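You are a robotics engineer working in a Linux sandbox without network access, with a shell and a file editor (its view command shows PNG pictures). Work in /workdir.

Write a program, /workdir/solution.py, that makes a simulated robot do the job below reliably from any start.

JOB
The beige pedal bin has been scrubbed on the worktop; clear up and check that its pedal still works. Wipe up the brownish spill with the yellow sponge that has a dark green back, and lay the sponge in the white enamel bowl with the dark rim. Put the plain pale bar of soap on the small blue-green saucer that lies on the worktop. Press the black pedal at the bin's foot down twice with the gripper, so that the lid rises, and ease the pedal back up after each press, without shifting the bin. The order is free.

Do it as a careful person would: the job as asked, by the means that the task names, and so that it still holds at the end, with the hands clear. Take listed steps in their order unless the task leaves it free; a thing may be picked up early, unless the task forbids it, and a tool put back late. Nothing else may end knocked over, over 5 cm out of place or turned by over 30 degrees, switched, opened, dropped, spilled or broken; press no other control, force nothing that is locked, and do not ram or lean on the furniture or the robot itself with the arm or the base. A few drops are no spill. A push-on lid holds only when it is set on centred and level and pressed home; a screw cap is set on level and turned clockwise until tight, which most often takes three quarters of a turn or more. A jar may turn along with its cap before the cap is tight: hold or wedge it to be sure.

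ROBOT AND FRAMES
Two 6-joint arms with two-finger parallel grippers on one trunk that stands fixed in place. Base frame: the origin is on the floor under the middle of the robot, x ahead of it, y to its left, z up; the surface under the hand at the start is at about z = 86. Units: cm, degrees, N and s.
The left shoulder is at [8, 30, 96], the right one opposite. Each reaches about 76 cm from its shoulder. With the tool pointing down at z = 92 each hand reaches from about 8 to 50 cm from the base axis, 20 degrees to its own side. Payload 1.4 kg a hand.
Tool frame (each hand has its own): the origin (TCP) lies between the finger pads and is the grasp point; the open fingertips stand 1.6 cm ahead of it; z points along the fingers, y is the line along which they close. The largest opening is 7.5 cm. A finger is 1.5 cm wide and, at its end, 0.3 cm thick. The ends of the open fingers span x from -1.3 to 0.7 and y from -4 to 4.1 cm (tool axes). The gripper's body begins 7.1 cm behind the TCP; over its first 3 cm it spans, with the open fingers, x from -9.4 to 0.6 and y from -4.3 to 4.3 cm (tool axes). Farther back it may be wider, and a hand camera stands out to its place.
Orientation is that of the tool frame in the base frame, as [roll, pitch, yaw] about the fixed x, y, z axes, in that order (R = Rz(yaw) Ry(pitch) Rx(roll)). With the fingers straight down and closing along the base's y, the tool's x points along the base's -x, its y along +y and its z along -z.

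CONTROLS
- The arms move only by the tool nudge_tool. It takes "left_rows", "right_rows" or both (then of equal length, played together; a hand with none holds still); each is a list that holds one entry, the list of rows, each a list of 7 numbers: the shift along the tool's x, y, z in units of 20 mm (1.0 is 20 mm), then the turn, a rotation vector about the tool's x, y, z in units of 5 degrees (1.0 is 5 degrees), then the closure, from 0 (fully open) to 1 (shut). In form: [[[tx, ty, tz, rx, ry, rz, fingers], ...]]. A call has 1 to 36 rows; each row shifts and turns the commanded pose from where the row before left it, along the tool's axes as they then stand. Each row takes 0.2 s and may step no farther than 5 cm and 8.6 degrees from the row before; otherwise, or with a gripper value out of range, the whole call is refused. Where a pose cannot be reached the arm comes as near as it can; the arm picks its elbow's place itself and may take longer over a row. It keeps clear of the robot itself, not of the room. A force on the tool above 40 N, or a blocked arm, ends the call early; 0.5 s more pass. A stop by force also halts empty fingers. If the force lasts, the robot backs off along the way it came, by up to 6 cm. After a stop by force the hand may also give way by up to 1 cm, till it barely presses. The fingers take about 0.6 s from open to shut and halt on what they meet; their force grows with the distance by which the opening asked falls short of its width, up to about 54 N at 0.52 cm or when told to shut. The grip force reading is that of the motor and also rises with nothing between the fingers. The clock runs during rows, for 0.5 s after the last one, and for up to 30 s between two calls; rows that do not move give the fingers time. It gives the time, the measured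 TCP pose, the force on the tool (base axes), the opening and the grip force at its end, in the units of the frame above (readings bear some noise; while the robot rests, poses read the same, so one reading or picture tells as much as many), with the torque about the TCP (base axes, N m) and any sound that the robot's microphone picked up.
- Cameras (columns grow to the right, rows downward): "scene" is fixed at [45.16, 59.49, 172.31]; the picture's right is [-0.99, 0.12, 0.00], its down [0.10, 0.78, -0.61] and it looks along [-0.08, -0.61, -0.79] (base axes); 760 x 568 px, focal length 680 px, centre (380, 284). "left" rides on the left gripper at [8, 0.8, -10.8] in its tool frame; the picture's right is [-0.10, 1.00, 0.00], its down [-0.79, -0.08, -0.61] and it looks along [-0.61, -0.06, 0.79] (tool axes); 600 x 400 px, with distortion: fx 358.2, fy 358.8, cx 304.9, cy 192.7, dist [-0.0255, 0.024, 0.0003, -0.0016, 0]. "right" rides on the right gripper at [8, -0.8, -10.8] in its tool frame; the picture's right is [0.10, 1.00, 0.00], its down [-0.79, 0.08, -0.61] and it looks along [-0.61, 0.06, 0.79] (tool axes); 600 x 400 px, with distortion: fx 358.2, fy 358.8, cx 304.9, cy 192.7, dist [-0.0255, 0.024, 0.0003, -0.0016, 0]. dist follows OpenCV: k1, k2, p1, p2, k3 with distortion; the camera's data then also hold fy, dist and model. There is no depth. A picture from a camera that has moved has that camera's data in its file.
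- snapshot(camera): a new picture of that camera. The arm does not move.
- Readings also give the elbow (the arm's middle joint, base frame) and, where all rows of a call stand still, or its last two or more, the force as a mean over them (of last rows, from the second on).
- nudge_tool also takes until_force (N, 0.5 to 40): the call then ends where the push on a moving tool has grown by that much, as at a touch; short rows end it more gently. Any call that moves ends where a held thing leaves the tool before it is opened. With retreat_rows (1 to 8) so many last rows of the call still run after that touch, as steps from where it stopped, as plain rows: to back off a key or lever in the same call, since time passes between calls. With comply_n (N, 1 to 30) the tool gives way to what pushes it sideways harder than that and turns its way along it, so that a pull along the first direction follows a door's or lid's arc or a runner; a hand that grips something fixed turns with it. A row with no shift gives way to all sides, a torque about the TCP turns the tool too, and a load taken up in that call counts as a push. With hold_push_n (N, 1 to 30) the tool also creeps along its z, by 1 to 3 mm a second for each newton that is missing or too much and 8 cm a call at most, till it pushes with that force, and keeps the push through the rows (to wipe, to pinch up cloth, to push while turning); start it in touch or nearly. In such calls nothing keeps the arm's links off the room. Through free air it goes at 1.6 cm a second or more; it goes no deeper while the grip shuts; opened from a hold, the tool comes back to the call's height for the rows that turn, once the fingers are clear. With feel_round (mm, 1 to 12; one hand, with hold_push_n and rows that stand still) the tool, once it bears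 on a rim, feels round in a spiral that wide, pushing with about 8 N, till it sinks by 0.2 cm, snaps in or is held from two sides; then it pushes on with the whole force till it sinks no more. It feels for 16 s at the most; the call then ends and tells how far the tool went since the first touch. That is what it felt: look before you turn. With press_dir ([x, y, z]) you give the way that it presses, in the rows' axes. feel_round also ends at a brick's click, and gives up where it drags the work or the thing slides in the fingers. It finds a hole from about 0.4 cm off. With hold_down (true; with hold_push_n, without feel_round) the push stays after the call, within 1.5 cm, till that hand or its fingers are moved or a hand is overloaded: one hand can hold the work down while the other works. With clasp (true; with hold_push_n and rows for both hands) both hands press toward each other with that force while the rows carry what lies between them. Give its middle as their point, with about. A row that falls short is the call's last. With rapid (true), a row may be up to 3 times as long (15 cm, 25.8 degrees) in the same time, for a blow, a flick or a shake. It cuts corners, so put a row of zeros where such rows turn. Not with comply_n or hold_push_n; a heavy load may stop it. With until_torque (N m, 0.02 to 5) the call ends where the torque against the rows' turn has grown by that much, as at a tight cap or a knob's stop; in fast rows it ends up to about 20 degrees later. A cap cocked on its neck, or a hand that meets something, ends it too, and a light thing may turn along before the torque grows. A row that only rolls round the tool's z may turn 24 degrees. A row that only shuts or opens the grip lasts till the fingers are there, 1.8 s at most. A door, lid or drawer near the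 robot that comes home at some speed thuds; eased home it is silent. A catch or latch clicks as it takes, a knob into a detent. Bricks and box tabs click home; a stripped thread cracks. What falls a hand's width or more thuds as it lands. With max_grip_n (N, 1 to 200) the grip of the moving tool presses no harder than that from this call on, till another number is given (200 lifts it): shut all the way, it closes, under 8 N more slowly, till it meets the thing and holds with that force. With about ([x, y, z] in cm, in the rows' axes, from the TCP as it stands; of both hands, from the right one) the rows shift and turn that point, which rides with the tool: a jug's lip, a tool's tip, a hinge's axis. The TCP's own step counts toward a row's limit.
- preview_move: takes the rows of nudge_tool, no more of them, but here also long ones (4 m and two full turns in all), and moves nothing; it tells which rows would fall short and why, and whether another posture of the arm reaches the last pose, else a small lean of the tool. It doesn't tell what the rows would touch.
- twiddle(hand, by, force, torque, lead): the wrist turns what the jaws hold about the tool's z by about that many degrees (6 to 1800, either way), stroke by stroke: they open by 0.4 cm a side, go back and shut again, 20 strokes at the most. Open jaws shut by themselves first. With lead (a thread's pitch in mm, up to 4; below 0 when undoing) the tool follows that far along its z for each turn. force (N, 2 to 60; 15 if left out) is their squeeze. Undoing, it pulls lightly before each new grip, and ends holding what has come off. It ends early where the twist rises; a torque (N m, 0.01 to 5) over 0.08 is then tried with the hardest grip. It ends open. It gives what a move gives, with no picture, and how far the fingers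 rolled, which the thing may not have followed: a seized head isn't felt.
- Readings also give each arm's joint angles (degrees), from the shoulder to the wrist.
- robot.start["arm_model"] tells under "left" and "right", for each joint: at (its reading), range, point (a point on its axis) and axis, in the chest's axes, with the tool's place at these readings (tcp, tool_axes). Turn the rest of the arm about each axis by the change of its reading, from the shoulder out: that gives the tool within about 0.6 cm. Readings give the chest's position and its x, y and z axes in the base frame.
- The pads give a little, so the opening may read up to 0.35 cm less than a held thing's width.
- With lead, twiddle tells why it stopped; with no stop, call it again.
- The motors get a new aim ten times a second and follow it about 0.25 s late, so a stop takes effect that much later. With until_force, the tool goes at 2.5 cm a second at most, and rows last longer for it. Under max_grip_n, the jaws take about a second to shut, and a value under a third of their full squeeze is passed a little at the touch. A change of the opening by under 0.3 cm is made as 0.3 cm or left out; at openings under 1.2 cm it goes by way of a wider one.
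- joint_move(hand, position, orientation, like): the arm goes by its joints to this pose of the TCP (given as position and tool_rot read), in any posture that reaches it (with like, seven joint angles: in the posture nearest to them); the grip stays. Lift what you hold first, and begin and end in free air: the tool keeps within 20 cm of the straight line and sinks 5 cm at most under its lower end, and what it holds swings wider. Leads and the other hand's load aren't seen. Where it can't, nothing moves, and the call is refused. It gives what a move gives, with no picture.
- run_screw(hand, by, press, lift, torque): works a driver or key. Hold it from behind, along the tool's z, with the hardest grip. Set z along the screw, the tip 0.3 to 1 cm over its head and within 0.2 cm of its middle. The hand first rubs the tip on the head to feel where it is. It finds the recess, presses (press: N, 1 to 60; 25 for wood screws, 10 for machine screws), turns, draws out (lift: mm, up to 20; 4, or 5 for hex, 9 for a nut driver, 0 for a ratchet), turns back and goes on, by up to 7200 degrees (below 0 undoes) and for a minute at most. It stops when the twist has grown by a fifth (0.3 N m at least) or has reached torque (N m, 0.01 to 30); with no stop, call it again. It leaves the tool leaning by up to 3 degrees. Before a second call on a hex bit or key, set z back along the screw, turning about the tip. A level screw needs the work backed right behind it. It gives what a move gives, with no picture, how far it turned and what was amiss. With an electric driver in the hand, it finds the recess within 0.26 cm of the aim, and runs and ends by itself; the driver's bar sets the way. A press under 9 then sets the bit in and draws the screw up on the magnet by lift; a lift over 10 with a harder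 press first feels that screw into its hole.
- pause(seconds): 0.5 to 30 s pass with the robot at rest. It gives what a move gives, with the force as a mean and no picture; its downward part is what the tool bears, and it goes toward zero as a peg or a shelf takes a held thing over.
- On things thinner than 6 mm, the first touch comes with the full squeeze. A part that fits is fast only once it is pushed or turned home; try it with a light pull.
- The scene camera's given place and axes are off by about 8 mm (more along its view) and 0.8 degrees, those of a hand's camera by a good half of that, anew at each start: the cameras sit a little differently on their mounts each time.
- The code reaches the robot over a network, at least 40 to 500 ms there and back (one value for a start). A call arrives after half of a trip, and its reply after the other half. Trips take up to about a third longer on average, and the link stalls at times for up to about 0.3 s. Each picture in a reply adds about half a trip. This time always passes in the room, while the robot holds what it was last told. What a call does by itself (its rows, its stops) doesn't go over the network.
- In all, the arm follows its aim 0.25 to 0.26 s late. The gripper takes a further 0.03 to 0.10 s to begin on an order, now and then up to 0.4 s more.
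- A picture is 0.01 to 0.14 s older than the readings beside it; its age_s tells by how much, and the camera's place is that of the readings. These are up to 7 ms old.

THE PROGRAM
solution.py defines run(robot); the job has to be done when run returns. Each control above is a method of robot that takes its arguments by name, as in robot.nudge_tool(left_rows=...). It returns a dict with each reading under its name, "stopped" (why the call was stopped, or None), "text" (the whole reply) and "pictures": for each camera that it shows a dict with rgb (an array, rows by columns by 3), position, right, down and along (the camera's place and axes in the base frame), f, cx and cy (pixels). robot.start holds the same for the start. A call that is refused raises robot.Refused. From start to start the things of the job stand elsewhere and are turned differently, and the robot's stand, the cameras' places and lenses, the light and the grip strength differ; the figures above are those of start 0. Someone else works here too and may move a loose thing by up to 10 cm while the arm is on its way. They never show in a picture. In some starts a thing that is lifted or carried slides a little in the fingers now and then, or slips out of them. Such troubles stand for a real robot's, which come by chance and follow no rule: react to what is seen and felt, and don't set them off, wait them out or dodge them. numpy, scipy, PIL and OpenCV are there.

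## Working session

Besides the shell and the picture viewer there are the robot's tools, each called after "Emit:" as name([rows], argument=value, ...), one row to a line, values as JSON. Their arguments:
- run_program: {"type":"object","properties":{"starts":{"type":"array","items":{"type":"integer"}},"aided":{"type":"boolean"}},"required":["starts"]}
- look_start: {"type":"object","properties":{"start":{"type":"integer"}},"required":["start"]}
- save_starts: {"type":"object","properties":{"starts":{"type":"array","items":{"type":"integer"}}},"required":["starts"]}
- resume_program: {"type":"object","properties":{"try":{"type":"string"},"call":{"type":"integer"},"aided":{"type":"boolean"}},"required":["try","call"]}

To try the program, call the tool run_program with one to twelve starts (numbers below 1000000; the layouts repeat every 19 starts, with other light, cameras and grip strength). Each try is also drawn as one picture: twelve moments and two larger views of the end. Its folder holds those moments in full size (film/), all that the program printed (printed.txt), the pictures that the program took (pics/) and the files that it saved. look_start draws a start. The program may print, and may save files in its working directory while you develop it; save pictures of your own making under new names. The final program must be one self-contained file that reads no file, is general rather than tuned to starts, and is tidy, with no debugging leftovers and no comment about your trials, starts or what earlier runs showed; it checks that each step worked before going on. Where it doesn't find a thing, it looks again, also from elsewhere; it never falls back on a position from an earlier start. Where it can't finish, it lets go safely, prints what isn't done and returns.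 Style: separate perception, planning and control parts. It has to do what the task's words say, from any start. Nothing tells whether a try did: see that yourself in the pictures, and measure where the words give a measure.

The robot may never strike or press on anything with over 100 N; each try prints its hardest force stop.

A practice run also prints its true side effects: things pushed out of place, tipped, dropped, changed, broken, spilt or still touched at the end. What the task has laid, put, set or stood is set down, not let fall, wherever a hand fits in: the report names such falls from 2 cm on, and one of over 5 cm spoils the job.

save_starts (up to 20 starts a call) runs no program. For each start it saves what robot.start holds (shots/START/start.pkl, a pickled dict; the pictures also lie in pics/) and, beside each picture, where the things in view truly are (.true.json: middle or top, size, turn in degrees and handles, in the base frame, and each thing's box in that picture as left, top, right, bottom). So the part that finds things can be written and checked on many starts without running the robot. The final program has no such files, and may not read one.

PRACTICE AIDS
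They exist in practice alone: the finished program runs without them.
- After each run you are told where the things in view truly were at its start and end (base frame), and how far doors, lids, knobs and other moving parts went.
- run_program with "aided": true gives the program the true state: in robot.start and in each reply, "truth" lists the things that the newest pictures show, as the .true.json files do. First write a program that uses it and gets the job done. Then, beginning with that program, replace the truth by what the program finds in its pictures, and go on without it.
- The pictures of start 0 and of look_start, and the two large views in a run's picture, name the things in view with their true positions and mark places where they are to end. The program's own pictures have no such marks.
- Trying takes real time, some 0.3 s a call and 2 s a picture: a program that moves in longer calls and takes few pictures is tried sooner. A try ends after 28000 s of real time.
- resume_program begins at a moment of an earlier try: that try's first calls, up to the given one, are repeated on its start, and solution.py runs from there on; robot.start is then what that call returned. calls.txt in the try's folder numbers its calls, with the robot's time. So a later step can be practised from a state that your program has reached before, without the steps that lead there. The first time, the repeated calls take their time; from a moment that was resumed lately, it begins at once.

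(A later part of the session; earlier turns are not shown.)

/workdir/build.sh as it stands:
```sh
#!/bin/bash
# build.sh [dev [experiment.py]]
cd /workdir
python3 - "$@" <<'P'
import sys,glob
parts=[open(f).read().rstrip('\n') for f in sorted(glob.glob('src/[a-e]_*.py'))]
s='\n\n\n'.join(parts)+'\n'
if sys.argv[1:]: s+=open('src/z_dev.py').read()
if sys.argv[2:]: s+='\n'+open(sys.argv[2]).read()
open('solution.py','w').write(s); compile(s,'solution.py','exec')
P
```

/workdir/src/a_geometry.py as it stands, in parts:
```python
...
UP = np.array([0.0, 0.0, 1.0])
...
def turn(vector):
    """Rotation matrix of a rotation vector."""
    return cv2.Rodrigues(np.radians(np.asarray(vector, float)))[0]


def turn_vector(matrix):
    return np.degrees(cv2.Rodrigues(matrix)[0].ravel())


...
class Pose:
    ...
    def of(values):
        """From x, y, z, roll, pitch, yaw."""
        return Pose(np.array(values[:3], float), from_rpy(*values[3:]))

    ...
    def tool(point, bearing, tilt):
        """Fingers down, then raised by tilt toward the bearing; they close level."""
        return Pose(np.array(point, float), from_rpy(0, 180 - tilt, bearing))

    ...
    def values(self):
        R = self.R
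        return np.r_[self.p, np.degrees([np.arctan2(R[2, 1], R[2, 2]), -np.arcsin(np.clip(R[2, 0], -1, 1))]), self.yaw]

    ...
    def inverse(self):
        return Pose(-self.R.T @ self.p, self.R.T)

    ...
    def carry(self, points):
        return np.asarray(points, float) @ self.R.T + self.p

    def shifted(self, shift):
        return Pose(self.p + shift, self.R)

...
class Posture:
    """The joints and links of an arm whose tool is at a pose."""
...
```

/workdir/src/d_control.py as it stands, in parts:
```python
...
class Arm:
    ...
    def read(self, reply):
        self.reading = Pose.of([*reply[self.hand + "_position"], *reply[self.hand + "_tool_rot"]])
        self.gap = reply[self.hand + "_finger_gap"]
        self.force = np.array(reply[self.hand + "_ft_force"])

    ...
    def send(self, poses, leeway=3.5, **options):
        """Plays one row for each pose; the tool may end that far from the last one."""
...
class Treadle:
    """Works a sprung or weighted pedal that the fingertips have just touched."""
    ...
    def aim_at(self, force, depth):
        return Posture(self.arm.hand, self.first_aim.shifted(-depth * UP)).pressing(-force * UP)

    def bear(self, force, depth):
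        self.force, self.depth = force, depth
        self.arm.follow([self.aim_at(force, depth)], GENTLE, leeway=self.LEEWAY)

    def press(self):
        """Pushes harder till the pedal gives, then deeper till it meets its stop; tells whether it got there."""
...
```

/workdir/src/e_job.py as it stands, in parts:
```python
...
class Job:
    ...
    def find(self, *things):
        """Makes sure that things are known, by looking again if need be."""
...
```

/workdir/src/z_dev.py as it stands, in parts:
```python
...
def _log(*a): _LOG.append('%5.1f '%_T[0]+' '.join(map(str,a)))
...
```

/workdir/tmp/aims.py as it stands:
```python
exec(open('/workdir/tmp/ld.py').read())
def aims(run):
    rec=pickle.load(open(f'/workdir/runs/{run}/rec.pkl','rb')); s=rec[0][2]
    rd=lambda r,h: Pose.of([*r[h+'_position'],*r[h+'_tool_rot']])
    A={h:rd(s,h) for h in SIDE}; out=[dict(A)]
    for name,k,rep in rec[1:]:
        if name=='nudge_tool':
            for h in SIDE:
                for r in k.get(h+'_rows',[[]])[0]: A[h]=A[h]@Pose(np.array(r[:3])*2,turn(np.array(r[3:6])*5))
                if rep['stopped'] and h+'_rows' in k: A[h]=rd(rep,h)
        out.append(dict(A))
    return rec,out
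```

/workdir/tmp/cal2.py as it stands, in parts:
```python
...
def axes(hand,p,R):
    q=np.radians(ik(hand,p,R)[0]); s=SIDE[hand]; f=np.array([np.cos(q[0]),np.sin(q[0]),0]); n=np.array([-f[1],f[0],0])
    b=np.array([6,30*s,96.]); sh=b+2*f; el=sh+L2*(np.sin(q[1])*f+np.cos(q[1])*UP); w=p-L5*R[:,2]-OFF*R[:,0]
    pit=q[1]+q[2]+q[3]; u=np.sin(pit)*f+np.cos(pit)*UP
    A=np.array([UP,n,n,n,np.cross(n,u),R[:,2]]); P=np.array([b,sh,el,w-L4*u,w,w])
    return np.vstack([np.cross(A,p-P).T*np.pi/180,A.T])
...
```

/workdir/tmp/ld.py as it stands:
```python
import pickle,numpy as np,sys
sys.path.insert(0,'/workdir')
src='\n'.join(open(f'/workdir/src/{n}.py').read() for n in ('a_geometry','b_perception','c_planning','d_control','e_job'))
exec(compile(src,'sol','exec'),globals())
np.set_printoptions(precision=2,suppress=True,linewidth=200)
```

```bash
cd /workdir; python3 - <<'E'
exec(open('tmp/aims.py').read())
rec,A=aims('010_start14')
open('tmp/x_ease.py','w').write(f'''
import time
def experiment(self):
    arm=self.arms['left']; arm.closure=1.0
    first=arm.aim=Pose.of({A[114]['left'].values.tolist()}); Treadle.LEEWAY=20; top=arm.reading.p
    def heard(n): return [r['heard'] for _,_,r in _REC[n:] if r.get('heard')]
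    def tr():
        r=self.robot.snapshot(camera='scene'); return '(%s)'%'/'.join(str(q['now']) for q in r['truth'] if 'pedal' in q['name'] and 'now' in q)
    def new():
        t=Treadle(arm); t.top=top; t.first_aim=first; return t
    def part(s):
        t=new(); F=11
        while t.sunk<s and F<19: t.bear(F,0); F+=.6
        return t
    def pulses(t,F,stop=0.0,slow=.1):
        o=[]; t.bear(F+4,t.sunk-0.5); last=t.sunk; still=0
        for k in range(60):
            d=t.sunk-0.4; m=len(_REC)
            arm.send([t.aim_at(F,d)]*2+[t.aim_at(F+4,d)],leeway=20); adv=last-t.sunk; last=t.sunk; o.append('%.1f:%.2f%s'%(F,t.sunk,'T' if heard(m) else ''))
            want=np.interp(t.sunk,[0.8,1.8],[slow,0.25])
            F+=4*adv+np.clip((adv-want)*2.5,-0.6,1.5)
            still=still+1 if adv<0.03 else 0
            if (t.sunk<0.5 and still>=3) or F<-5 or t.sunk<stop: break
        return F,' '.join(o[-12:])
    for s in (0.62,0.7,0.9,1.3):
        t=part(s); x=tr(); m=len(_REC); t.bear(0,0); _log('XX fast',x,heard(m))
    for s in (0.9,1.3):
        t=part(s); x=tr(); m=len(_REC); o=pulses(t,7.5-4*(t.sunk-.55))[1]; t.bear(0,0); _log('XX ratchet',x,heard(m),o)
    t=new(); t.press(); m=len(_REC); F,o=pulses(t,0,stop=0.9); x=tr(); self.robot.pause(seconds=15); y=tr(); o=pulses(t,F)[1]; t.bear(0,0); _log('XX paused',x,y,heard(m),o)
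    t=new(); t.press(); m=len(_REC); t.bear(4,2.9); t.bear(1,2.8); o=[]
    for d in np.arange(2.4,0.5,-.1):
        arm.send([t.aim_at(1.0,d)],leeway=20); a=t.sunk; time.sleep(3); r=self.robot.pause(seconds=0.5); arm.read(r); o.append('%.1f:%.2f>%.2f%s'%(d,a,t.sunk,heard(m) or ''))
        if t.sunk<0.5: break
    _log('XX gap',' '.join(o),heard(m))
''')
E
./build.sh dev tmp/x_ease.py
```

```text
(no output)
```

Emit:
resume_program(try="010_start14", call=114, aided=true)

```text
start 14: the program ran to its end; ended at 453 s after 159 calls; force stops 0; side effects: bin pedal is still touched; picture: runs/017_start14/film.png
truly, at the start (base frame, cm): sponge middle [42.3, -2.9, 87.6]; corn basin middle [70.2, -7.4, 88.8], turned 6.0 degrees; olive soap bar middle [46.9, 23.5, 87.7], turned 161.0 degrees; saucer middle [78.1, 24.5, 86.6], turned -49.0 degrees; pedal middle [55.0, 50.0, 89.9], turned to -0.0 degrees (shut 0.0, open 6.0); garlic middle [55.0, -20.0, 88.1], turned -90.0 degrees; odds drawer middle [55.5, -35.0, 70.8], slid to 0.0 (shut 0.0, open 35.1); towel drawer middle [55.5, 10.6, 70.9], slid to 0.0 (shut 0.0, open 35.1); pedal bin middle [70.0, 50.0, 103.2], turned -90.0 degrees; utensil drawer middle [55.4, 58.7, 70.8], slid to 0.0 (shut 0.0, open 35.1)
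truly, at the end (base frame, cm): sponge middle [69.0, -7.8, 89.0]; corn basin middle [70.2, -7.4, 88.8], turned 6.0 degrees; olive soap bar middle [76.7, 24.6, 88.8], turned 176.0 degrees; saucer middle [78.1, 24.5, 86.6], turned -49.0 degrees; pedal middle [55.0, 50.0, 89.9], turned to 0.0 degrees (shut 0.0, open 6.0); pedal bin middle [70.0, 50.0, 103.2], turned -90.0 degrees; utensil drawer middle [55.4, 58.7, 70.8], slid to 0.0 (shut 0.0, open 35.1); pedal bin lid middle [69.9, 50.0, 122.3], turned to -0.0 degrees (shut 0.0, open 94.0)
truly, parts that move: pedal turns from 0 (shut) to 6 (open) degrees: -0 at the start, -0 to 6.5 on the way, 0 at the end; odds drawer slides from 0 (shut) to 351 (open) mm: 0 at the start, 0 to 0 on the way, 0 at the end; towel drawer slides from 0 (shut) to 351 (open) mm: 0 at the start, 0 to 0 on the way, 0 at the end; utensil drawer slides from 0 (shut) to 351 (open) mm: 0 at the start, 0 to 0 on the way, 0 at the end; pedal bin lid turns from 0 (shut) to 94 (open) degrees: -0 at the start, -0 to 41.2 on the way, -0 at the end
cpu 1 heard ['thud', 'thud', 'thud', 'click', 'thud', 'click', 'thud'] []
```

```bash
cd /workdir; grep -E 'XX|TROUB' runs/017_start14/log.txt | cut -c1-500
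```

```text
217.5 XX fast (0.2/2.0) []
229.3 XX fast (0.3/3.4) []
243.2 XX fast (1.1/11.1) ['thud']
259.1 XX fast (1.9/19.6) ['thud']
283.6 XX ratchet (0.9/9.6) ['thud'] 6.0:0.77 6.1:0.57 7.1:0.53 7.2:0.54 6.8:0.48 7.0:0.46T 6.9:0.47 6.5:0.45
319.6 XX ratchet (2.5/26.3) [] 4.1:0.97 5.7:0.84 6.3:0.72 6.9:0.65 7.1:0.57 7.3:0.51 7.5:0.47 7.5:0.50 7.0:0.47 7.0:0.44 6.9:0.42 6.8:0.41
384.4 XX paused (0.7/7.8) (0.7/7.6) ['thud'] 7.6:0.74 7.4:0.70 7.4:0.64 7.5:0.48T 8.3:0.50 7.9:0.48 7.8:0.47
452.8 XX gap 2.4:2.76>2.75 2.3:2.75>2.74 2.2:2.70>2.67 2.1:2.61>2.58 2.0:2.53>2.50 1.9:2.46>2.42 1.8:2.33>2.29 1.7:2.20>2.09 1.6:1.98>0.78 1.5:0.20>0.19['thud'] ['thud']
```

```bash
cd /workdir; cat > tmp/mk_ease.py <<'E'
import sys
exec(open('tmp/aims.py').read())
run,n0,cfg=sys.argv[1],int(sys.argv[2]),sys.argv[3]
rec,A=aims(run)
open('tmp/x_ease.py','w').write(f'''
def experiment(self):
    arm=self.arms['left']; arm.closure=1.0
    first=arm.aim=Pose.of({A[n0]['left'].values.tolist()}); Treadle.LEEWAY=20; top=arm.reading.p
    def heard(n): return [r['heard'] for _,_,r in _REC[n:] if r.get('heard')]
    def pulses(t,shut,n,brake,slow,gain,slope):
        o=[]; F=0.0; t.bear(F+4,t.sunk-0.5); last=t.sunk; still=0
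        for k in range(90):
            left=t.sunk-shut; want=np.interp(left,[0.25,1.3],[slow,0.25]); b=brake+6*want
            d=t.sunk-0.4; m=len(_REC)
            arm.send([t.aim_at(F,d)]*(n if left<0.8 else 2)+[t.aim_at(F+b,d)],leeway=20); adv=last-t.sunk; last=t.sunk
            if left<0.6: o.append('%.1f:%.0f%s'%(F,100*(t.sunk-shut),'T' if heard(m) else ''))
            F+=slope*adv+np.clip((adv-want)*gain,-0.6,1.5)
            if left<0.1:
                still+=1
                if still==1: F0=F
                if F<F0-0.6: break
            if F<-6: break
        return ' '.join(o)+' n=%d'%k
    for c in {cfg}:
        t=Treadle(arm); t.top=top; t.first_aim=first; t.bear(9,0); shut=t.sunk
        ok=t.press(); m=len(_REC); s0=t.sunk; o=pulses(t,shut,*c); t.bear(0,0); _log('XX',c,ok,heard(m),o)
''')
E
python3 tmp/mk_ease.py 010_start14 114 "((4,1.7,.04,2,4),)*3+((3,1.7,.025,2.5,4),)*3"; ./build.sh dev tmp/x_ease.py
```

```text
(no output)
```

Emit:
resume_program(try="010_start14", call=114, aided=true)

```text
start 14: the program ran to its end; ended at 608 s after 272 calls; force stops 0; side effects: bin pedal is still touched; picture: runs/018_start14/film.png
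truly, at the start (base frame, cm): sponge middle [42.3, -2.9, 87.6]; corn basin middle [70.2, -7.4, 88.8], turned 6.0 degrees; olive soap bar middle [46.9, 23.5, 87.7], turned 161.0 degrees; saucer middle [78.1, 24.5, 86.6], turned -49.0 degrees; pedal middle [55.0, 50.0, 89.9], turned to -0.0 degrees (shut 0.0, open 6.0); garlic middle [55.0, -20.0, 88.1], turned -90.0 degrees; odds drawer middle [55.5, -35.0, 70.8], slid to 0.0 (shut 0.0, open 35.1); towel drawer middle [55.5, 10.6, 70.9], slid to 0.0 (shut 0.0, open 35.1); pedal bin middle [70.0, 50.0, 103.2], turned -90.0 degrees; utensil drawer middle [55.4, 58.7, 70.8], slid to 0.0 (shut 0.0, open 35.1)
truly, at the end (base frame, cm): sponge middle [69.0, -7.8, 89.0]; corn basin middle [70.2, -7.4, 88.8], turned 6.0 degrees; olive soap bar middle [76.7, 24.6, 88.8], turned 176.0 degrees; saucer middle [78.1, 24.5, 86.6], turned -49.0 degrees; pedal middle [55.0, 50.0, 89.9], turned to 0.0 degrees (shut 0.0, open 6.0); pedal bin middle [70.0, 50.0, 103.2], turned -90.0 degrees; utensil drawer middle [55.4, 58.7, 70.8], slid to 0.0 (shut 0.0, open 35.1); pedal bin lid middle [69.9, 50.0, 122.3], turned to -0.0 degrees (shut 0.0, open 94.0)
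truly, parts that move: pedal turns from 0 (shut) to 6 (open) degrees: -0 at the start, -0 to 6.5 on the way, 0 at the end; odds drawer slides from 0 (shut) to 351 (open) mm: 0 at the start, 0 to 0 on the way, 0 at the end; towel drawer slides from 0 (shut) to 351 (open) mm: 0 at the start, 0 to 0 on the way, 0 at the end; utensil drawer slides from 0 (shut) to 351 (open) mm: 0 at the start, 0 to 0 on the way, 0 at the end; pedal bin lid turns from 0 (shut) to 94 (open) degrees: -0 at the start, -0 to 41.5 on the way, -0 at the end
cpu 1 heard ['click', 'click', 'click', 'click', 'thud', 'click', 'thud', 'click', 'thud'] []
```

```bash
cd /workdir; grep -E 'XX|TROUB' runs/018_start14/log.txt | cut -c1-400
```

```text
269.2 XX (4, 1.7, 0.04, 2, 4) True [] 6.3:33 6.7:22 7.2:7 8.0:8 7.9:6 7.9:6 7.9:7 7.7:4 7.8:3 7.8:4 7.7:5 7.5:0 7.7:8 n=27
332.1 XX (4, 1.7, 0.04, 2, 4) True [] 6.6:23 8.0:25 7.8:18 8.1:13 8.4:13 8.3:9 8.4:8 8.4:9 8.3:9 8.2:10 8.1:10 8.0:7 8.1:7 8.0:7 7.9:8 n=27
405.9 XX (4, 1.7, 0.04, 2, 4) True [] 6.4:33 6.9:12 8.0:14 7.8:9 8.1:9 8.0:6 8.1:8 7.9:9 7.7:5 7.9:3 7.9:5 7.7:3 7.8:2 7.8:2 7.7:3 7.5:4 7.4:2 7.4:1 7.4:-1 7.5:3 n=33
470.9 XX (3, 1.7, 0.025, 2.5, 4) True ['thud'] 7.7:22 7.7:18 7.9:9T 8.4:10 8.3:10 8.2:9 8.2:8 8.2:9 8.1:10 8.0:11 7.8:9 7.9:6 8.0:8 7.8:7 7.8:8 7.7:6 7.8:8 n=30
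541.8 XX (3, 1.7, 0.025, 2.5, 4) True ['thud'] 7.2:21 7.7:9 8.5:14 8.1:11 8.2:4T 8.6:7 8.3:4 8.5:6 8.3:8 8.1:5 8.2:8 8.0:5 8.1:6 8.0:4 8.0:6 7.8:3 8.0:4 7.8:3 7.8:2 7.8:4 7.7:0 7.9:5 n=34
607.9 XX (3, 1.7, 0.025, 2.5, 4) True ['thud'] 7.5:25 7.7:13 8.4:6T 8.8:9 8.6:6 8.7:5 8.7:8 8.4:8 8.4:7 8.4:6 8.4:8 8.2:4 8.4:6 8.2:7 8.1:5 8.1:4 8.1:4 8.1:2 8.1:7 n=31
```

```bash
cd /workdir; cat > tmp/mk_ease.py <<'E'
import sys
exec(open('tmp/aims.py').read())
run,n0,cfg=sys.argv[1],int(sys.argv[2]),sys.argv[3]
rec,A=aims(run)
open('tmp/x_ease.py','w').write(f'''
def experiment(self):
    arm=self.arms['left']; arm.closure=1.0
    first=arm.aim=Pose.of({A[n0]['left'].values.tolist()}); Treadle.LEEWAY=20; top=arm.reading.p
    def heard(n): return [r['heard'] for _,_,r in _REC[n:] if r.get('heard')]
    def pulses(t,shut,n,brake,slow,slope):
        o=[]; F=0.0; t.bear(F+4,t.sunk-0.5); least=t.sunk; idle=0
        for k in range(120):
            left=least-shut; drop=np.interp(left,[0.45,1.6],[slow,0.6]); b=brake+3*drop
            d=least-0.4; m=len(_REC)
            arm.send([t.aim_at(F,d)]*(n if left<0.6 else 2)+[t.aim_at(F+b,d)],leeway=20); adv=max(least-t.sunk,0); least-=adv
            if left<0.5: o.append('%.1f:%.0f%s'%(F,100*(t.sunk-shut),'T' if heard(m) else ''))
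            F+=slope*adv-drop
            idle=idle+drop if adv<0.025 else 0
            if (left<0.25 and idle>0.9) or F<-6: break
        return ' '.join(o[:22])+' n=%d'%k
    for c in {cfg}:
        t=Treadle(arm); t.top=top; t.first_aim=first; t.bear(9,0); shut=t.sunk
        ok=t.press(); m=len(_REC); s0=t.sunk; o=pulses(t,shut,*c); t.bear(0,0); _log('XX',c,ok,heard(m),o)
''')
E
python3 tmp/mk_ease.py 010_start14 114 "((4,1.5,.09,7),)*3+((6,1.5,.09,7),)*3"; ./build.sh dev tmp/x_ease.py
```

```text
(no output)
```

Emit:
resume_program(try="010_start14", call=114, aided=true)

```text
start 14: the program ran to its end; ended at 659 s after 285 calls; force stops 0; side effects: bin pedal is still touched; picture: runs/019_start14/film.png
truly, at the start (base frame, cm): sponge middle [42.3, -2.9, 87.6]; corn basin middle [70.2, -7.4, 88.8], turned 6.0 degrees; olive soap bar middle [46.9, 23.5, 87.7], turned 161.0 degrees; saucer middle [78.1, 24.5, 86.6], turned -49.0 degrees; pedal middle [55.0, 50.0, 89.9], turned to -0.0 degrees (shut 0.0, open 6.0); garlic middle [55.0, -20.0, 88.1], turned -90.0 degrees; odds drawer middle [55.5, -35.0, 70.8], slid to 0.0 (shut 0.0, open 35.1); towel drawer middle [55.5, 10.6, 70.9], slid to 0.0 (shut 0.0, open 35.1); pedal bin middle [70.0, 50.0, 103.2], turned -90.0 degrees; utensil drawer middle [55.4, 58.7, 70.8], slid to 0.0 (shut 0.0, open 35.1)
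truly, at the end (base frame, cm): sponge middle [69.0, -7.8, 89.0]; corn basin middle [70.2, -7.4, 88.8], turned 6.0 degrees; olive soap bar middle [76.7, 24.6, 88.8], turned 176.0 degrees; saucer middle [78.1, 24.5, 86.6], turned -49.0 degrees; pedal middle [55.0, 50.0, 89.9], turned to 0.0 degrees (shut 0.0, open 6.0); pedal bin middle [70.0, 50.0, 103.2], turned -90.0 degrees; utensil drawer middle [55.4, 58.7, 70.8], slid to 0.0 (shut 0.0, open 35.1); pedal bin lid middle [69.9, 50.0, 122.3], turned to -0.0 degrees (shut 0.0, open 94.0)
truly, parts that move: pedal turns from 0 (shut) to 6 (open) degrees: -0 at the start, -0 to 6.5 on the way, 0 at the end; odds drawer slides from 0 (shut) to 351 (open) mm: 0 at the start, 0 to 0 on the way, 0 at the end; towel drawer slides from 0 (shut) to 351 (open) mm: 0 at the start, 0 to 0 on the way, 0 at the end; utensil drawer slides from 0 (shut) to 351 (open) mm: 0 at the start, 0 to 0 on the way, 0 at the end; pedal bin lid turns from 0 (shut) to 94 (open) degrees: -0 at the start, -0 to 41.6 on the way, -0 at the end
cpu 2 heard ['click', 'thud', 'click', 'click', 'click', 'thud', 'click', 'thud', 'click', 'thud'] []
```

```bash
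cd /workdir; grep -E 'XX|TROUB' runs/019_start14/log.txt | cut -c1-400
```

```text
279.4 XX (4, 1.5, 0.09, 7) True ['thud'] 7.0:26 8.3:20 8.7:22 8.6:19 8.6:13 8.9:8T 9.2:8 9.1:9 9.0:10 8.9:12 8.8:12 8.7:11 8.6:11 8.5:6 8.6:7 8.5:9 8.4:7 n=33
355.9 XX (4, 1.5, 0.09, 7) True [] 6.8:44 7.0:41 7.1:36 7.4:32 7.5:31 7.5:24 7.9:15 8.5:9 8.8:6 8.9:5 8.9:7 8.8:6 8.7:3 8.8:7 8.7:4 8.6:5 8.5:4 8.4:4 8.3:2 8.3:5 n=35
428.2 XX (4, 1.5, 0.09, 7) True [] 6.5:22 8.2:30 8.2:20 8.2:14 8.5:9 8.8:11 8.7:11 8.6:3 8.9:6 8.9:4 8.8:5 8.7:4 8.6:4 8.5:3 8.4:4 8.3:1 8.4:2 8.3:2 8.2:3 n=33
500.1 XX (6, 1.5, 0.09, 7) True ['thud'] 7.7:31 7.6:18 8.5:15 8.6:10 8.8:8T 8.9:6 8.9:8 8.9:7 8.8:5 8.7:7 8.7:5 8.6:3 8.6:6 8.5:8 8.4:7 n=29
574.8 XX (6, 1.5, 0.09, 7) True ['thud'] 6.6:27 7.7:17 8.4:14 8.5:12 8.5:4T 9.0:6 8.9:2 9.0:2 8.9:5 8.8:8 8.7:4 8.6:6 8.5:4 8.4:5 8.3:4 8.2:4 n=31
658.4 XX (6, 1.5, 0.09, 7) True ['thud'] 7.4:34 7.6:25 8.1:21 8.3:18 8.5:22 8.4:14 8.6:11 8.7:11 8.6:2T 9.1:10 9.0:7 8.9:8 8.9:6 8.8:3 8.7:5 8.6:1 8.6:4 8.5:3 8.4:4 8.3:2 n=34
```

```bash
cd /workdir; cat > tmp/mk_ease.py <<'E'
import sys
exec(open('tmp/aims.py').read())
run,n0,cfg=sys.argv[1],int(sys.argv[2]),sys.argv[3]
rec,A=aims(run)
open('tmp/x_ease.py','w').write(f'''
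def experiment(self):
    arm=self.arms['left']; arm.closure=1.0
    first=arm.aim=Pose.of({A[n0]['left'].values.tolist()}); Treadle.LEEWAY=20; top=arm.reading.p
    def heard(n): return [r['heard'] for _,_,r in _REC[n:] if r.get('heard')]
    def ramp(t,shut,Ftop,Fbot,v,end):
        o=[]; ff=lambda d: np.interp(d,[-0.6,1.7],[Ftop,Fbot]); d=2.4; t.bear(Fbot+3,2.7); t.bear(Fbot,d)
        while d>end:
            m=len(_REC); ds=d-v*.2*np.arange(1,11); d=ds[-1]
            arm.send([t.aim_at(ff(x),x) for x in ds],leeway=20); o.append('%.1f:%.0f%s'%(d,100*(t.sunk-shut),'T' if heard(m) else ''))
        o.append('|')
        for F in np.arange(Ftop,3,-1.0):
            m=len(_REC); arm.send([t.aim_at(F-x,d) for x in np.linspace(.1,1,10)],leeway=20); o.append('%.0f%s'%(100*(t.sunk-shut),'T' if heard(m) else ''))
        return ' '.join(o)
    for c in {cfg}:
        t=Treadle(arm); t.top=top; t.first_aim=first; t.bear(9,0); shut=t.sunk
        ok=t.press(); m=len(_REC); s0=t.sunk; o=ramp(t,shut,*c); t.bear(0,0); _log('XX',c,ok,heard(m),o)
''')
E
python3 tmp/mk_ease.py 010_start14 114 "((8.5,1,.1,-1.2),(10,2,.1,-1.2),(11.5,3,.1,-1.6),(10,0,.1,-1.2))"; ./build.sh dev tmp/x_ease.py
```

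```text
(no output)
```

Emit:
resume_program(try="010_start14", call=114, aided=true)

```text
start 14: the program ran to its end; ended at 542 s after 143 calls; force stops 0; side effects: bin pedal is still touched; picture: runs/020_start14/film.png
truly, at the start (base frame, cm): sponge middle [42.3, -2.9, 87.6]; corn basin middle [70.2, -7.4, 88.8], turned 6.0 degrees; olive soap bar middle [46.9, 23.5, 87.7], turned 161.0 degrees; saucer middle [78.1, 24.5, 86.6], turned -49.0 degrees; pedal middle [55.0, 50.0, 89.9], turned to -0.0 degrees (shut 0.0, open 6.0); garlic middle [55.0, -20.0, 88.1], turned -90.0 degrees; odds drawer middle [55.5, -35.0, 70.8], slid to 0.0 (shut 0.0, open 35.1); towel drawer middle [55.5, 10.6, 70.9], slid to 0.0 (shut 0.0, open 35.1); pedal bin middle [70.0, 50.0, 103.2], turned -90.0 degrees; utensil drawer middle [55.4, 58.7, 70.8], slid to 0.0 (shut 0.0, open 35.1)
truly, at the end (base frame, cm): sponge middle [69.0, -7.8, 89.0]; corn basin middle [70.2, -7.4, 88.8], turned 6.0 degrees; olive soap bar middle [76.7, 24.6, 88.8], turned 176.0 degrees; saucer middle [78.1, 24.5, 86.6], turned -49.0 degrees; pedal middle [55.0, 50.0, 89.9], turned to 0.0 degrees (shut 0.0, open 6.0); pedal bin middle [70.0, 50.0, 103.2], turned -90.0 degrees; utensil drawer middle [55.4, 58.7, 70.8], slid to 0.0 (shut 0.0, open 35.1); pedal bin lid middle [69.9, 50.0, 122.3], turned to -0.0 degrees (shut 0.0, open 94.0)
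truly, parts that move: pedal turns from 0 (shut) to 6 (open) degrees: -0 at the start, -0 to 6.5 on the way, 0 at the end; odds drawer slides from 0 (shut) to 351 (open) mm: 0 at the start, 0 to 0 on the way, 0 at the end; towel drawer slides from 0 (shut) to 351 (open) mm: 0 at the start, 0 to 0 on the way, 0 at the end; utensil drawer slides from 0 (shut) to 351 (open) mm: 0 at the start, 0 to 0 on the way, 0 at the end; pedal bin lid turns from 0 (shut) to 94 (open) degrees: -0 at the start, -0 to 38.5 on the way, -0 at the end
cpu 1 heard ['click', 'thud', 'click', 'thud'] []
```

```bash
cd /workdir; grep -E 'XX|TROUB' runs/020_start14/log.txt | cut -c1-400
```

```text
291.7 XX (8.5, 1, 0.1, -1.2) True ['thud'] 2.2:242 2.0:240 1.8:232 1.6:221 1.4:199 1.2:125 1.0:-9T 0.8:-10 0.6:-7 0.4:-6 0.2:-10 -0.0:-8 -0.2:-8 -0.4:-8 -0.6:-7 -0.8:-8 -1.0:-10 -1.2:-13 | -18 -23 -26 -30 -37 -38
379.6 XX (10, 2, 0.1, -1.2) True ['thud'] 2.2:233 2.0:213 1.8:202 1.6:174 1.4:108 1.2:-15T 1.0:-13 0.8:-13 0.6:-10 0.4:-9 0.2:-8 -0.0:-5 -0.2:-3 -0.4:-1 -0.6:1 -0.8:-5 -1.0:-5 -1.2:-10 | -14 -16 -20 -27 -34 -36 -42
466.3 XX (11.5, 3, 0.1, -1.6) False [] 2.2:-1 2.0:-3 1.8:-7 1.6:-7 1.4:-6 1.2:-5 1.0:0 0.8:1 0.6:3 0.4:3 0.2:5 -0.0:6 -0.2:10 -0.4:11 -0.6:12 -0.8:11 -1.0:10 -1.2:8 -1.4:5 -1.6:2 | 0 -5 -11 -16 -20 -24 -27 -31 -35
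542.0 XX (10, 0, 0.1, -1.2) False [] 2.2:-15 2.0:-19 1.8:-21 1.6:-20 1.4:-19 1.2:-16 1.0:-13 0.8:-13 0.6:-11 0.4:-10 0.2:-8 -0.0:-6 -0.2:-4 -0.4:0 -0.6:0 -0.8:-1 -1.0:-1 -1.2:-1 | -9 -13 -18 -26 -28 -31 -36
```

```bash
cd /workdir; awk '$1>379 && $1<392' runs/020_start14/log.txt | sed 's/, /,/g' | cut -c1-130 | head -5; sed -i 's/np.interp(d,\[-0.6,1.7\],\[Ftop,Fbot\])/np.interp(d,[-0.2,2.2],[Ftop,Fbot])/; s/t=Treadle(arm); t.top=top; t.first_aim=first; t.bear(9,0)/t=Treadle(arm); t.top=top; t.first_aim=first; t.bear(0,-1.5); t.bear(0,-.5); t.bear(0,0); t.bear(9,0)/' tmp/mk_ease.py; python3 tmp/mk_ease.py 010_start14 114 "((10.5,1.5,.1,-1.2),(12,1.5,.1,-1.6),(12,3,.1,-1.6),(13.5,2,.1,-1.6))"; ./build.sh dev tmp/x_ease.py
```

```text
379.6   #79 l n2 [52.41,51.59,92.08] lag [-0.53,-0.42,1.84] [0.4,-3.4,-0.7] f [3.0,2.3,2.4] gap 0.0 35.0 
379.6 XX (10,2,0.1,-1.2) True ['thud'] 2.2:233 2.0:213 1.8:202 1.6:174 1.4:108 1.2:-15T 1.0:-13 0.8:-13 0.6:-10 0.4:-9 0.2:-8 -0.0
381.9   #80 l n8 [52.29,51.78,91.69] lag [-1.43,-0.31,0.93] [0.3,-0.1,-0.0] f [2.2,2.2,10.2] gap 0.0 35.0 
382.9   #81 l n1 [52.29,51.78,91.72] lag [1.2,0.12,5.94] [1.0,-10.1,-1.0] f [1.4,0.2,8.4] gap 0.0 35.0 
384.2   #82 l n3 [52.37,51.56,91.53] lag [0.96,-0.17,5.22] [-0.1,-11.6,-1.5] f [-1.7,2.5,12.8] gap 0.0 34.7 
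```

Emit:
resume_program(try="010_start14", call=114, aided=true)

```text
start 14: the program ran to its end; ended at 604 s after 181 calls; force stops 0; side effects: bin pedal is still touched; picture: runs/021_start14/film.png
truly, at the start (base frame, cm): sponge middle [42.3, -2.9, 87.6]; corn basin middle [70.2, -7.4, 88.8], turned 6.0 degrees; olive soap bar middle [46.9, 23.5, 87.7], turned 161.0 degrees; saucer middle [78.1, 24.5, 86.6], turned -49.0 degrees; pedal middle [55.0, 50.0, 89.9], turned to -0.0 degrees (shut 0.0, open 6.0); garlic middle [55.0, -20.0, 88.1], turned -90.0 degrees; odds drawer middle [55.5, -35.0, 70.8], slid to 0.0 (shut 0.0, open 35.1); towel drawer middle [55.5, 10.6, 70.9], slid to 0.0 (shut 0.0, open 35.1); pedal bin middle [70.0, 50.0, 103.2], turned -90.0 degrees; utensil drawer middle [55.4, 58.7, 70.8], slid to 0.0 (shut 0.0, open 35.1)
truly, at the end (base frame, cm): sponge middle [69.0, -7.8, 89.0]; corn basin middle [70.2, -7.4, 88.8], turned 6.0 degrees; olive soap bar middle [76.7, 24.6, 88.8], turned 176.0 degrees; saucer middle [78.1, 24.5, 86.6], turned -49.0 degrees; pedal middle [55.0, 50.0, 89.9], turned to 0.0 degrees (shut 0.0, open 6.0); pedal bin middle [70.0, 50.0, 103.2], turned -90.0 degrees; utensil drawer middle [55.4, 58.7, 70.8], slid to 0.0 (shut 0.0, open 35.1); pedal bin lid middle [69.9, 50.0, 122.3], turned to -0.0 degrees (shut 0.0, open 94.0)
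truly, parts that move: pedal turns from 0 (shut) to 6 (open) degrees: -0 at the start, -0 to 6.5 on the way, 0 at the end; odds drawer slides from 0 (shut) to 351 (open) mm: 0 at the start, 0 to 0 on the way, 0 at the end; towel drawer slides from 0 (shut) to 351 (open) mm: 0 at the start, 0 to 0 on the way, 0 at the end; utensil drawer slides from 0 (shut) to 351 (open) mm: 0 at the start, 0 to 0 on the way, 0 at the end; pedal bin lid turns from 0 (shut) to 94 (open) degrees: -0 at the start, -0 to 37.2 on the way, -0 at the end
cpu 1 heard ['click', 'thud', 'click', 'thud', 'click', 'thud', 'click', 'thud'] []
```

```bash
cd /workdir; grep -E 'XX|TROUB' runs/021_start14/log.txt | cut -c1-400
```

```text
300.9 XX (10.5, 1.5, 0.1, -1.2) True ['thud'] 2.2:242 2.0:242 1.8:239 1.6:240 1.4:238 1.2:243 1.0:247 0.8:246 0.6:248 0.4:256 0.2:263 -0.0:265 -0.2:267 -0.4:265 -0.6:264 -0.8:264 -1.0:263 -1.2:263 | 260 253 249 245 238 227 145 -30T
401.5 XX (12, 1.5, 0.1, -1.6) True ['thud'] 2.2:245 2.0:247 1.8:250 1.6:251 1.4:256 1.2:255 1.0:259 0.8:260 0.6:262 0.4:265 0.2:268 -0.0:271 -0.2:272 -0.4:272 -0.6:270 -0.8:267 -1.0:268 -1.2:269 -1.4:267 -1.6:265 | 262 263 253 251 246 238 213 115 -34T
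500.6 XX (12, 3, 0.1, -1.6) True [] 2.2:260 2.0:258 1.8:260 1.6:262 1.4:263 1.2:264 1.0:264 0.8:269 0.6:269 0.4:269 0.2:273 -0.0:277 -0.2:276 -0.4:276 -0.6:274 -0.8:273 -1.0:271 -1.2:268 -1.4:269 -1.6:266 | 265 261 258 255 250 242 237 212 117
603.7 XX (13.5, 2, 0.1, -1.6) True ['thud'] 2.2:255 2.0:256 1.8:258 1.6:260 1.4:263 1.2:264 1.0:266 0.8:268 0.6:272 0.4:273 0.2:276 -0.0:277 -0.2:278 -0.4:280 -0.6:276 -0.8:274 -1.0:275 -1.2:272 -1.4:272 -1.6:273 | 270 267 262 257 253 253 248 239 219 98 -43T
```

```bash
cd /workdir; cat > tmp/mk_ease.py <<'E'
import sys
exec(open('tmp/aims.py').read())
run,n0,cfg=sys.argv[1],int(sys.argv[2]),sys.argv[3]
rec,A=aims(run)
open('tmp/x_ease.py','w').write(f'''
def experiment(self):
    arm=self.arms['left']; arm.closure=1.0
    first=arm.aim=Pose.of({A[n0]['left'].values.tolist()}); Treadle.LEEWAY=20; top=arm.reading.p
    def heard(n): return [r['heard'] for _,_,r in _REC[n:] if r.get('heard')]
    def pulses(t,shut,delta,joint):
        o=[]; F=0.0; t.bear(F+4,t.sunk-0.5); least=t.sunk; idle=0
        for k in range(120):
            left=least-shut; drop=np.interp(left,[0.45,1.6],[.25,0.6]); b=1.5+3*drop
            d=least-0.4; m=len(_REC)
            arm.send([t.aim_at(F,d)]*2+[t.aim_at(F+b,d)],leeway=20); adv=max(least-t.sunk,0); least-=adv
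            F+=6*adv-drop
            if least-shut<0.5: break
        o.append('%.1f:%.0f'%(F,100*(t.sunk-shut))); t.bear(F+delta,least-0.4); base=arm.aim; P=Posture('left',base)
        def lifted(x):
            if joint is None: return base.shifted(x*UP)
            piv,ax=P.pivots[joint],P.axes[joint]; Q=Posture('left',arm.reading); lever=np.cross(Q.axes[joint],Q.tool.p-Q.pivots[joint])[2]
            return Pose(piv,turn(np.degrees(x/lever)*ax))@base.shifted(-piv)
        for k in range(22):
            m=len(_REC); arm.send([lifted(0.1*k+x) for x in np.linspace(.01,.1,10)],leeway=20); o.append('%.0f%s'%(100*(t.sunk-shut),'T' if heard(m) else ''))
        return ' '.join(o)
    for c in {cfg}:
        t=Treadle(arm); t.top=top; t.first_aim=first; t.bear(0,-1.5); t.bear(0,-.5); t.bear(0,0); t.bear(9,0); shut=t.sunk
        ok=t.press(); m=len(_REC); s0=t.sunk; o=pulses(t,shut,*c); t.bear(0,0); _log('XX',c,ok,heard(m),o)
''')
E
python3 tmp/mk_ease.py 010_start14 114 "((3,None),(2,None),(3,2),(2,2),(3,2))"; ./build.sh dev tmp/x_ease.py
```

```text
(no output)
```

Emit:
resume_program(try="010_start14", call=114, aided=true)

```text
start 14: the program ran to its end; ended at 675 s after 234 calls; force stops 0; side effects: none; picture: runs/022_start14/film.png
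truly, at the start (base frame, cm): sponge middle [42.3, -2.9, 87.6]; corn basin middle [70.2, -7.4, 88.8], turned 6.0 degrees; olive soap bar middle [46.9, 23.5, 87.7], turned 161.0 degrees; saucer middle [78.1, 24.5, 86.6], turned -49.0 degrees; pedal middle [55.0, 50.0, 89.9], turned to -0.0 degrees (shut 0.0, open 6.0); garlic middle [55.0, -20.0, 88.1], turned -90.0 degrees; odds drawer middle [55.5, -35.0, 70.8], slid to 0.0 (shut 0.0, open 35.1); towel drawer middle [55.5, 10.6, 70.9], slid to 0.0 (shut 0.0, open 35.1); pedal bin middle [70.0, 50.0, 103.2], turned -90.0 degrees; utensil drawer middle [55.4, 58.7, 70.8], slid to 0.0 (shut 0.0, open 35.1)
truly, at the end (base frame, cm): sponge middle [69.0, -7.8, 89.0]; corn basin middle [70.2, -7.4, 88.8], turned 6.0 degrees; olive soap bar middle [76.7, 24.6, 88.8], turned 176.0 degrees; saucer middle [78.1, 24.5, 86.6], turned -49.0 degrees; pedal middle [55.0, 50.0, 89.9], turned to -0.0 degrees (shut 0.0, open 6.0); pedal bin middle [70.0, 50.0, 103.2], turned -90.0 degrees; utensil drawer middle [55.4, 58.7, 70.8], slid to 0.0 (shut 0.0, open 35.1); pedal bin lid middle [69.9, 50.0, 122.3], turned to -0.0 degrees (shut 0.0, open 94.0)
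truly, parts that move: pedal turns from 0 (shut) to 6 (open) degrees: -0 at the start, -0 to 6.5 on the way, -0 at the end; odds drawer slides from 0 (shut) to 351 (open) mm: 0 at the start, 0 to 0 on the way, 0 at the end; towel drawer slides from 0 (shut) to 351 (open) mm: 0 at the start, 0 to 0 on the way, 0 at the end; utensil drawer slides from 0 (shut) to 351 (open) mm: 0 at the start, 0 to 0 on the way, 0 at the end; pedal bin lid turns from 0 (shut) to 94 (open) degrees: -0 at the start, -0 to 39.7 on the way, -0 at the end
cpu 1 heard ['click', 'thud', 'click', 'click', 'thud', 'thud'] []
```

```bash
cd /workdir; grep -E 'XX|TROUB' runs/022_start14/log.txt | cut -c1-400
```

```text
308.2 XX (3, None) True ['thud'] 6.3:36 35 24 16 15 0T 1 -3 -4 -8 -8 -9 -11 -12 -13 -13 -14 -18 -17 -21 -20 -22 -23
406.0 XX (2, None) True [] 7.7:47 35 19 9 7 6 5 4 2 1 0 -1 -2 -5 -6 -8 -9 -10 -11 -12 -12 -16 -17
500.7 XX (3, 2) True ['thud'] 10.8:26 24 23 21 19 20 19 16 16 14 14 14 11 12 8 3 6 4 4 3 3 2 1
586.9 XX (2, 2) False ['thud'] 6.4:-120 -15 -15 -16 -18 -20 -19 -21 -22 -23 -23 -28 -34 -56 -53 -70 -84 -100 -37 -105 -132 -153 -162
674.5 XX (3, 2) False [] 10.7:-206 0 -1 -2 -4 -6 -6 -8 -9 -11 -12 -12 -15 -14 -16 -18 -17 -22 -22 -25 -31 -26 -40
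```

```bash
cd /workdir
python3 - <<'E'
import pickle
rec=pickle.load(open('runs/010_start2/rec.pkl','rb')); print([k for k in rec[1][2]], rec[1][2]['stopped'])
E
cat > tmp/x_fold.py <<'E'
def experiment(self):
    arm=self.arms['left']; s=arm.reading
    def pv(name,goal):
        st=s.inverse@goal
        try: r=self.robot.preview_move(left_rows=[[[*(st.p/2).tolist(),*(turn_vector(st.R)/5).tolist(),0]]])['text']
        except Exception as e: r=str(e)
        print(name,Posture('left',goal).joints.round().tolist(),r.replace('\n',' ')[:130])
    for dx,dz,tilt in ((0,2,41),(0,6,41),(0,10,41),(1,6,41),(3,6,41),(0,6,25),(-2,0,41),(-4,0,25),(-6,0,15),(-9,6,0),(-4,14,25),(-6,18,25)):
        pv(str((dx,dz,tilt)),Pose.tool(s.p+[dx,0,dz],0,tilt))
E
./build.sh dev tmp/x_fold.py
```

```text
['stopped', 'text', 'time', 'left_position', 'left_tool_rot', 'left_ft_force', 'left_ft_torque', 'left_finger_gap', 'left_gripper_force', 'left_joint angles', 'left_elbow', 'left hand out of reach, approached as far as the arm can', 'right_position', 'right_tool_rot', 'right_ft_force', 'right_ft_torque', 'right_finger_gap', 'right_gripper_force', 'right_joint angles', 'right_elbow', "left joints allow a turn about the tool's z of", 'chest position', 'chest axes', 'truth', 'pictures'] None
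```

Emit:
run_program(starts=[2], aided=true)

```text
start 2: the program ran to its end; ended at 3 s after 12 calls; force stops 0; side effects: sponge is still touched; sponge was laid on the spill, not wiped over it; picture: runs/023_start2/film.png
truly, at the start (base frame, cm): sponge middle [45.8, -22.1, 87.6]; corn basin middle [79.0, -17.4, 88.8], turned 89.0 degrees; olive soap bar middle [50.4, 8.1, 87.7], turned -119.0 degrees; saucer middle [65.4, 3.5, 86.6], turned 79.0 degrees; pedal middle [55.0, 30.0, 89.9], turned to -0.0 degrees (shut 0.0, open 6.0); garlic middle [55.0, -40.0, 88.1], turned -90.0 degrees; towel drawer middle [55.5, -9.4, 70.9], slid to 0.0 (shut 0.0, open 35.1); odds drawer middle [55.5, -55.0, 70.8], slid to 0.0 (shut 0.0, open 35.1); utensil drawer middle [55.4, 38.7, 70.8], slid to 0.0 (shut 0.0, open 35.1)
truly, at the end (base frame, cm): sponge middle [45.8, -22.1, 87.6]; corn basin middle [79.0, -17.4, 88.8], turned 89.0 degrees; olive soap bar middle [50.4, 8.1, 87.7], turned -119.0 degrees; saucer middle [65.4, 3.5, 86.6], turned 79.0 degrees; pedal middle [55.0, 30.0, 89.9], turned to -0.0 degrees (shut 0.0, open 6.0); garlic middle [55.0, -40.0, 88.1], turned -90.0 degrees; towel drawer middle [55.5, -9.4, 70.9], slid to 0.0 (shut 0.0, open 35.1); odds drawer middle [55.5, -55.0, 70.8], slid to 0.0 (shut 0.0, open 35.1); utensil drawer middle [55.4, 38.7, 70.8], slid to 0.0 (shut 0.0, open 35.1)
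truly, parts that move: pedal turns from 0 (shut) to 6 (open) degrees: -0 at the start, -0 to -0 on the way, -0 at the end; towel drawer slides from 0 (shut) to 351 (open) mm: 0 at the start, 0 to 0 on the way, 0 at the end; odds drawer slides from 0 (shut) to 351 (open) mm: 0 at the start, 0 to 0 on the way, 0 at the end; utensil drawer slides from 0 (shut) to 351 (open) mm: 0 at the start, 0 to 0 on the way, 0 at the end
(0, 2, 41) [7.0, -52.0, 159.0, 32.0, -4.0, 5.0] left hand would fall short: row 1 (row 1: the arm would meet the robot's body; short by 1.9 cm and 15.0 degrees; no clear posture 
(0, 6, 41) [7.0, -51.0, 149.0, 41.0, -4.0, 5.0] left hand would fall short: row 1 (row 1: the arm would meet the robot's body; short by 6.0 cm and 16.0 degrees; no clear posture 
(0, 10, 41) [7.0, -49.0, 140.0, 49.0, -4.0, 5.0] left hand would fall short: row 1 (row 1: the arm would meet the robot's body; short by 10.0 cm and 15.0 degrees; no clear posture
(1, 6, 41) [6.0, -48.0, 149.0, 39.0, -4.0, 5.0] left hand would fall short: row 1 (row 1: the arm would meet the robot's body; short by 6.1 cm and 16.0 degrees; no clear posture 
(3, 6, 41) [5.0, -42.0, 147.0, 34.0, -3.0, 4.0] left hand would fall short: row 1 (row 1: the arm would meet the robot's body; short by 6.6 cm and 15.0 degrees; no clear posture 
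(0, 6, 25) [5.0, -33.0, 138.0, 50.0, -2.0, 4.0] left hand would fall short: row 1 (row 1: the arm would meet the robot's body; short by 6.0 cm and 22.0 degrees; another posture o
(-2, 0, 41) [8.0, -59.0, 164.0, 35.0, -5.0, 6.0] left hand would fall short: row 1 (row 1: the arm would meet the robot's body; short by 1.9 cm and 15.0 degrees; no clear posture 
(-4, 0, 25) [6.0, -44.0, 155.0, 43.0, -3.0, 6.0] left hand would fall short: row 1 (row 1: the arm would meet the robot's body; short by 4.0 cm and 22.0 degrees; no clear posture 
(-6, 0, 15) [6.0, -37.0, 152.0, 50.0, -2.0, 6.0] left hand would fall short: row 1 (row 1: the arm would meet the robot's body; short by 6.0 cm and 29.0 degrees; no clear posture 
(-9, 6, 0) [5.0, -29.0, 135.0, 74.0, -0.0, 5.0] left hand would fall short: row 1 (row 1: the arm would meet the robot's body; short by 10.8 cm and 43.0 degrees; no clear posture
(-4, 14, 25) [6.0, -39.0, 122.0, 73.0, -3.0, 6.0] left hand would fall short: row 1 (row 1: the arm would meet the robot's body; short by 14.6 cm and 22.0 degrees; another posture 
(-6, 18, 25) [8.0, -39.0, 112.0, 83.0, -3.0, 7.0] left hand would fall short: row 1 (row 1: the arm would meet the robot's body; short by 19.0 cm and 21.0 degrees; another posture 
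cpu 0 heard [] []
```

View /workdir/shots/2/pics/000_scene.png

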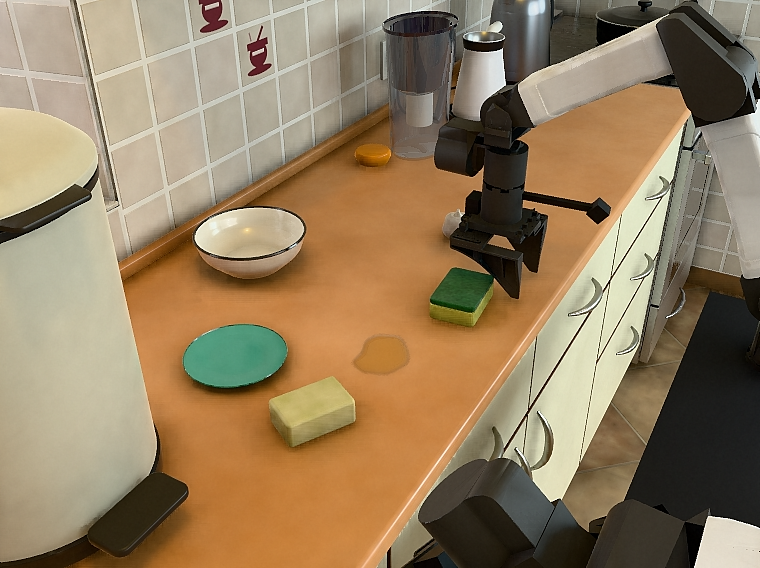

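```bash
cd /workdir; cat > tmp/x_fold.py <<'E'
def experiment(self):
    arm=self.arms['left']; s=arm.reading; o=[]
    def pv(goals):
        line=[s,*goals]; st=[a.inverse@b for a,b in zip(line,line[1:])]
        r=self.robot.preview_move(left_rows=[[[*(x.p/2).tolist(),*(turn_vector(x.R)/5).tolist(),0] for x in st]])['text']
        return 'ok' if 'fall short' not in r else r[r.find('(row'):][:75]
    print(s.carry([8.7,.8,-11.7]))
    for d in ((3,0,0),(5,0,2),(5,0,7),(2,0,7),(0,0,5),(0,3,3),(0,-3,3),(6,0,4)): print(d,pv([s.shifted(np.array(d,float))]))
    a=s.shifted([6,0,0]); b=Pose.tool([34,30,95],0,30)
    for z,tilt in ((88,45),(94,45),(100,45),(106,30),(94,20)):
        g=Pose.tool([14,30,z],0,tilt); print(z,tilt,g.carry([8.7,.8,-11.7]).round(),pv([a,b,Pose.tool([34,30,z],0,tilt),g]))
E
./build.sh dev tmp/x_fold.py
```

```text
(no output)
```

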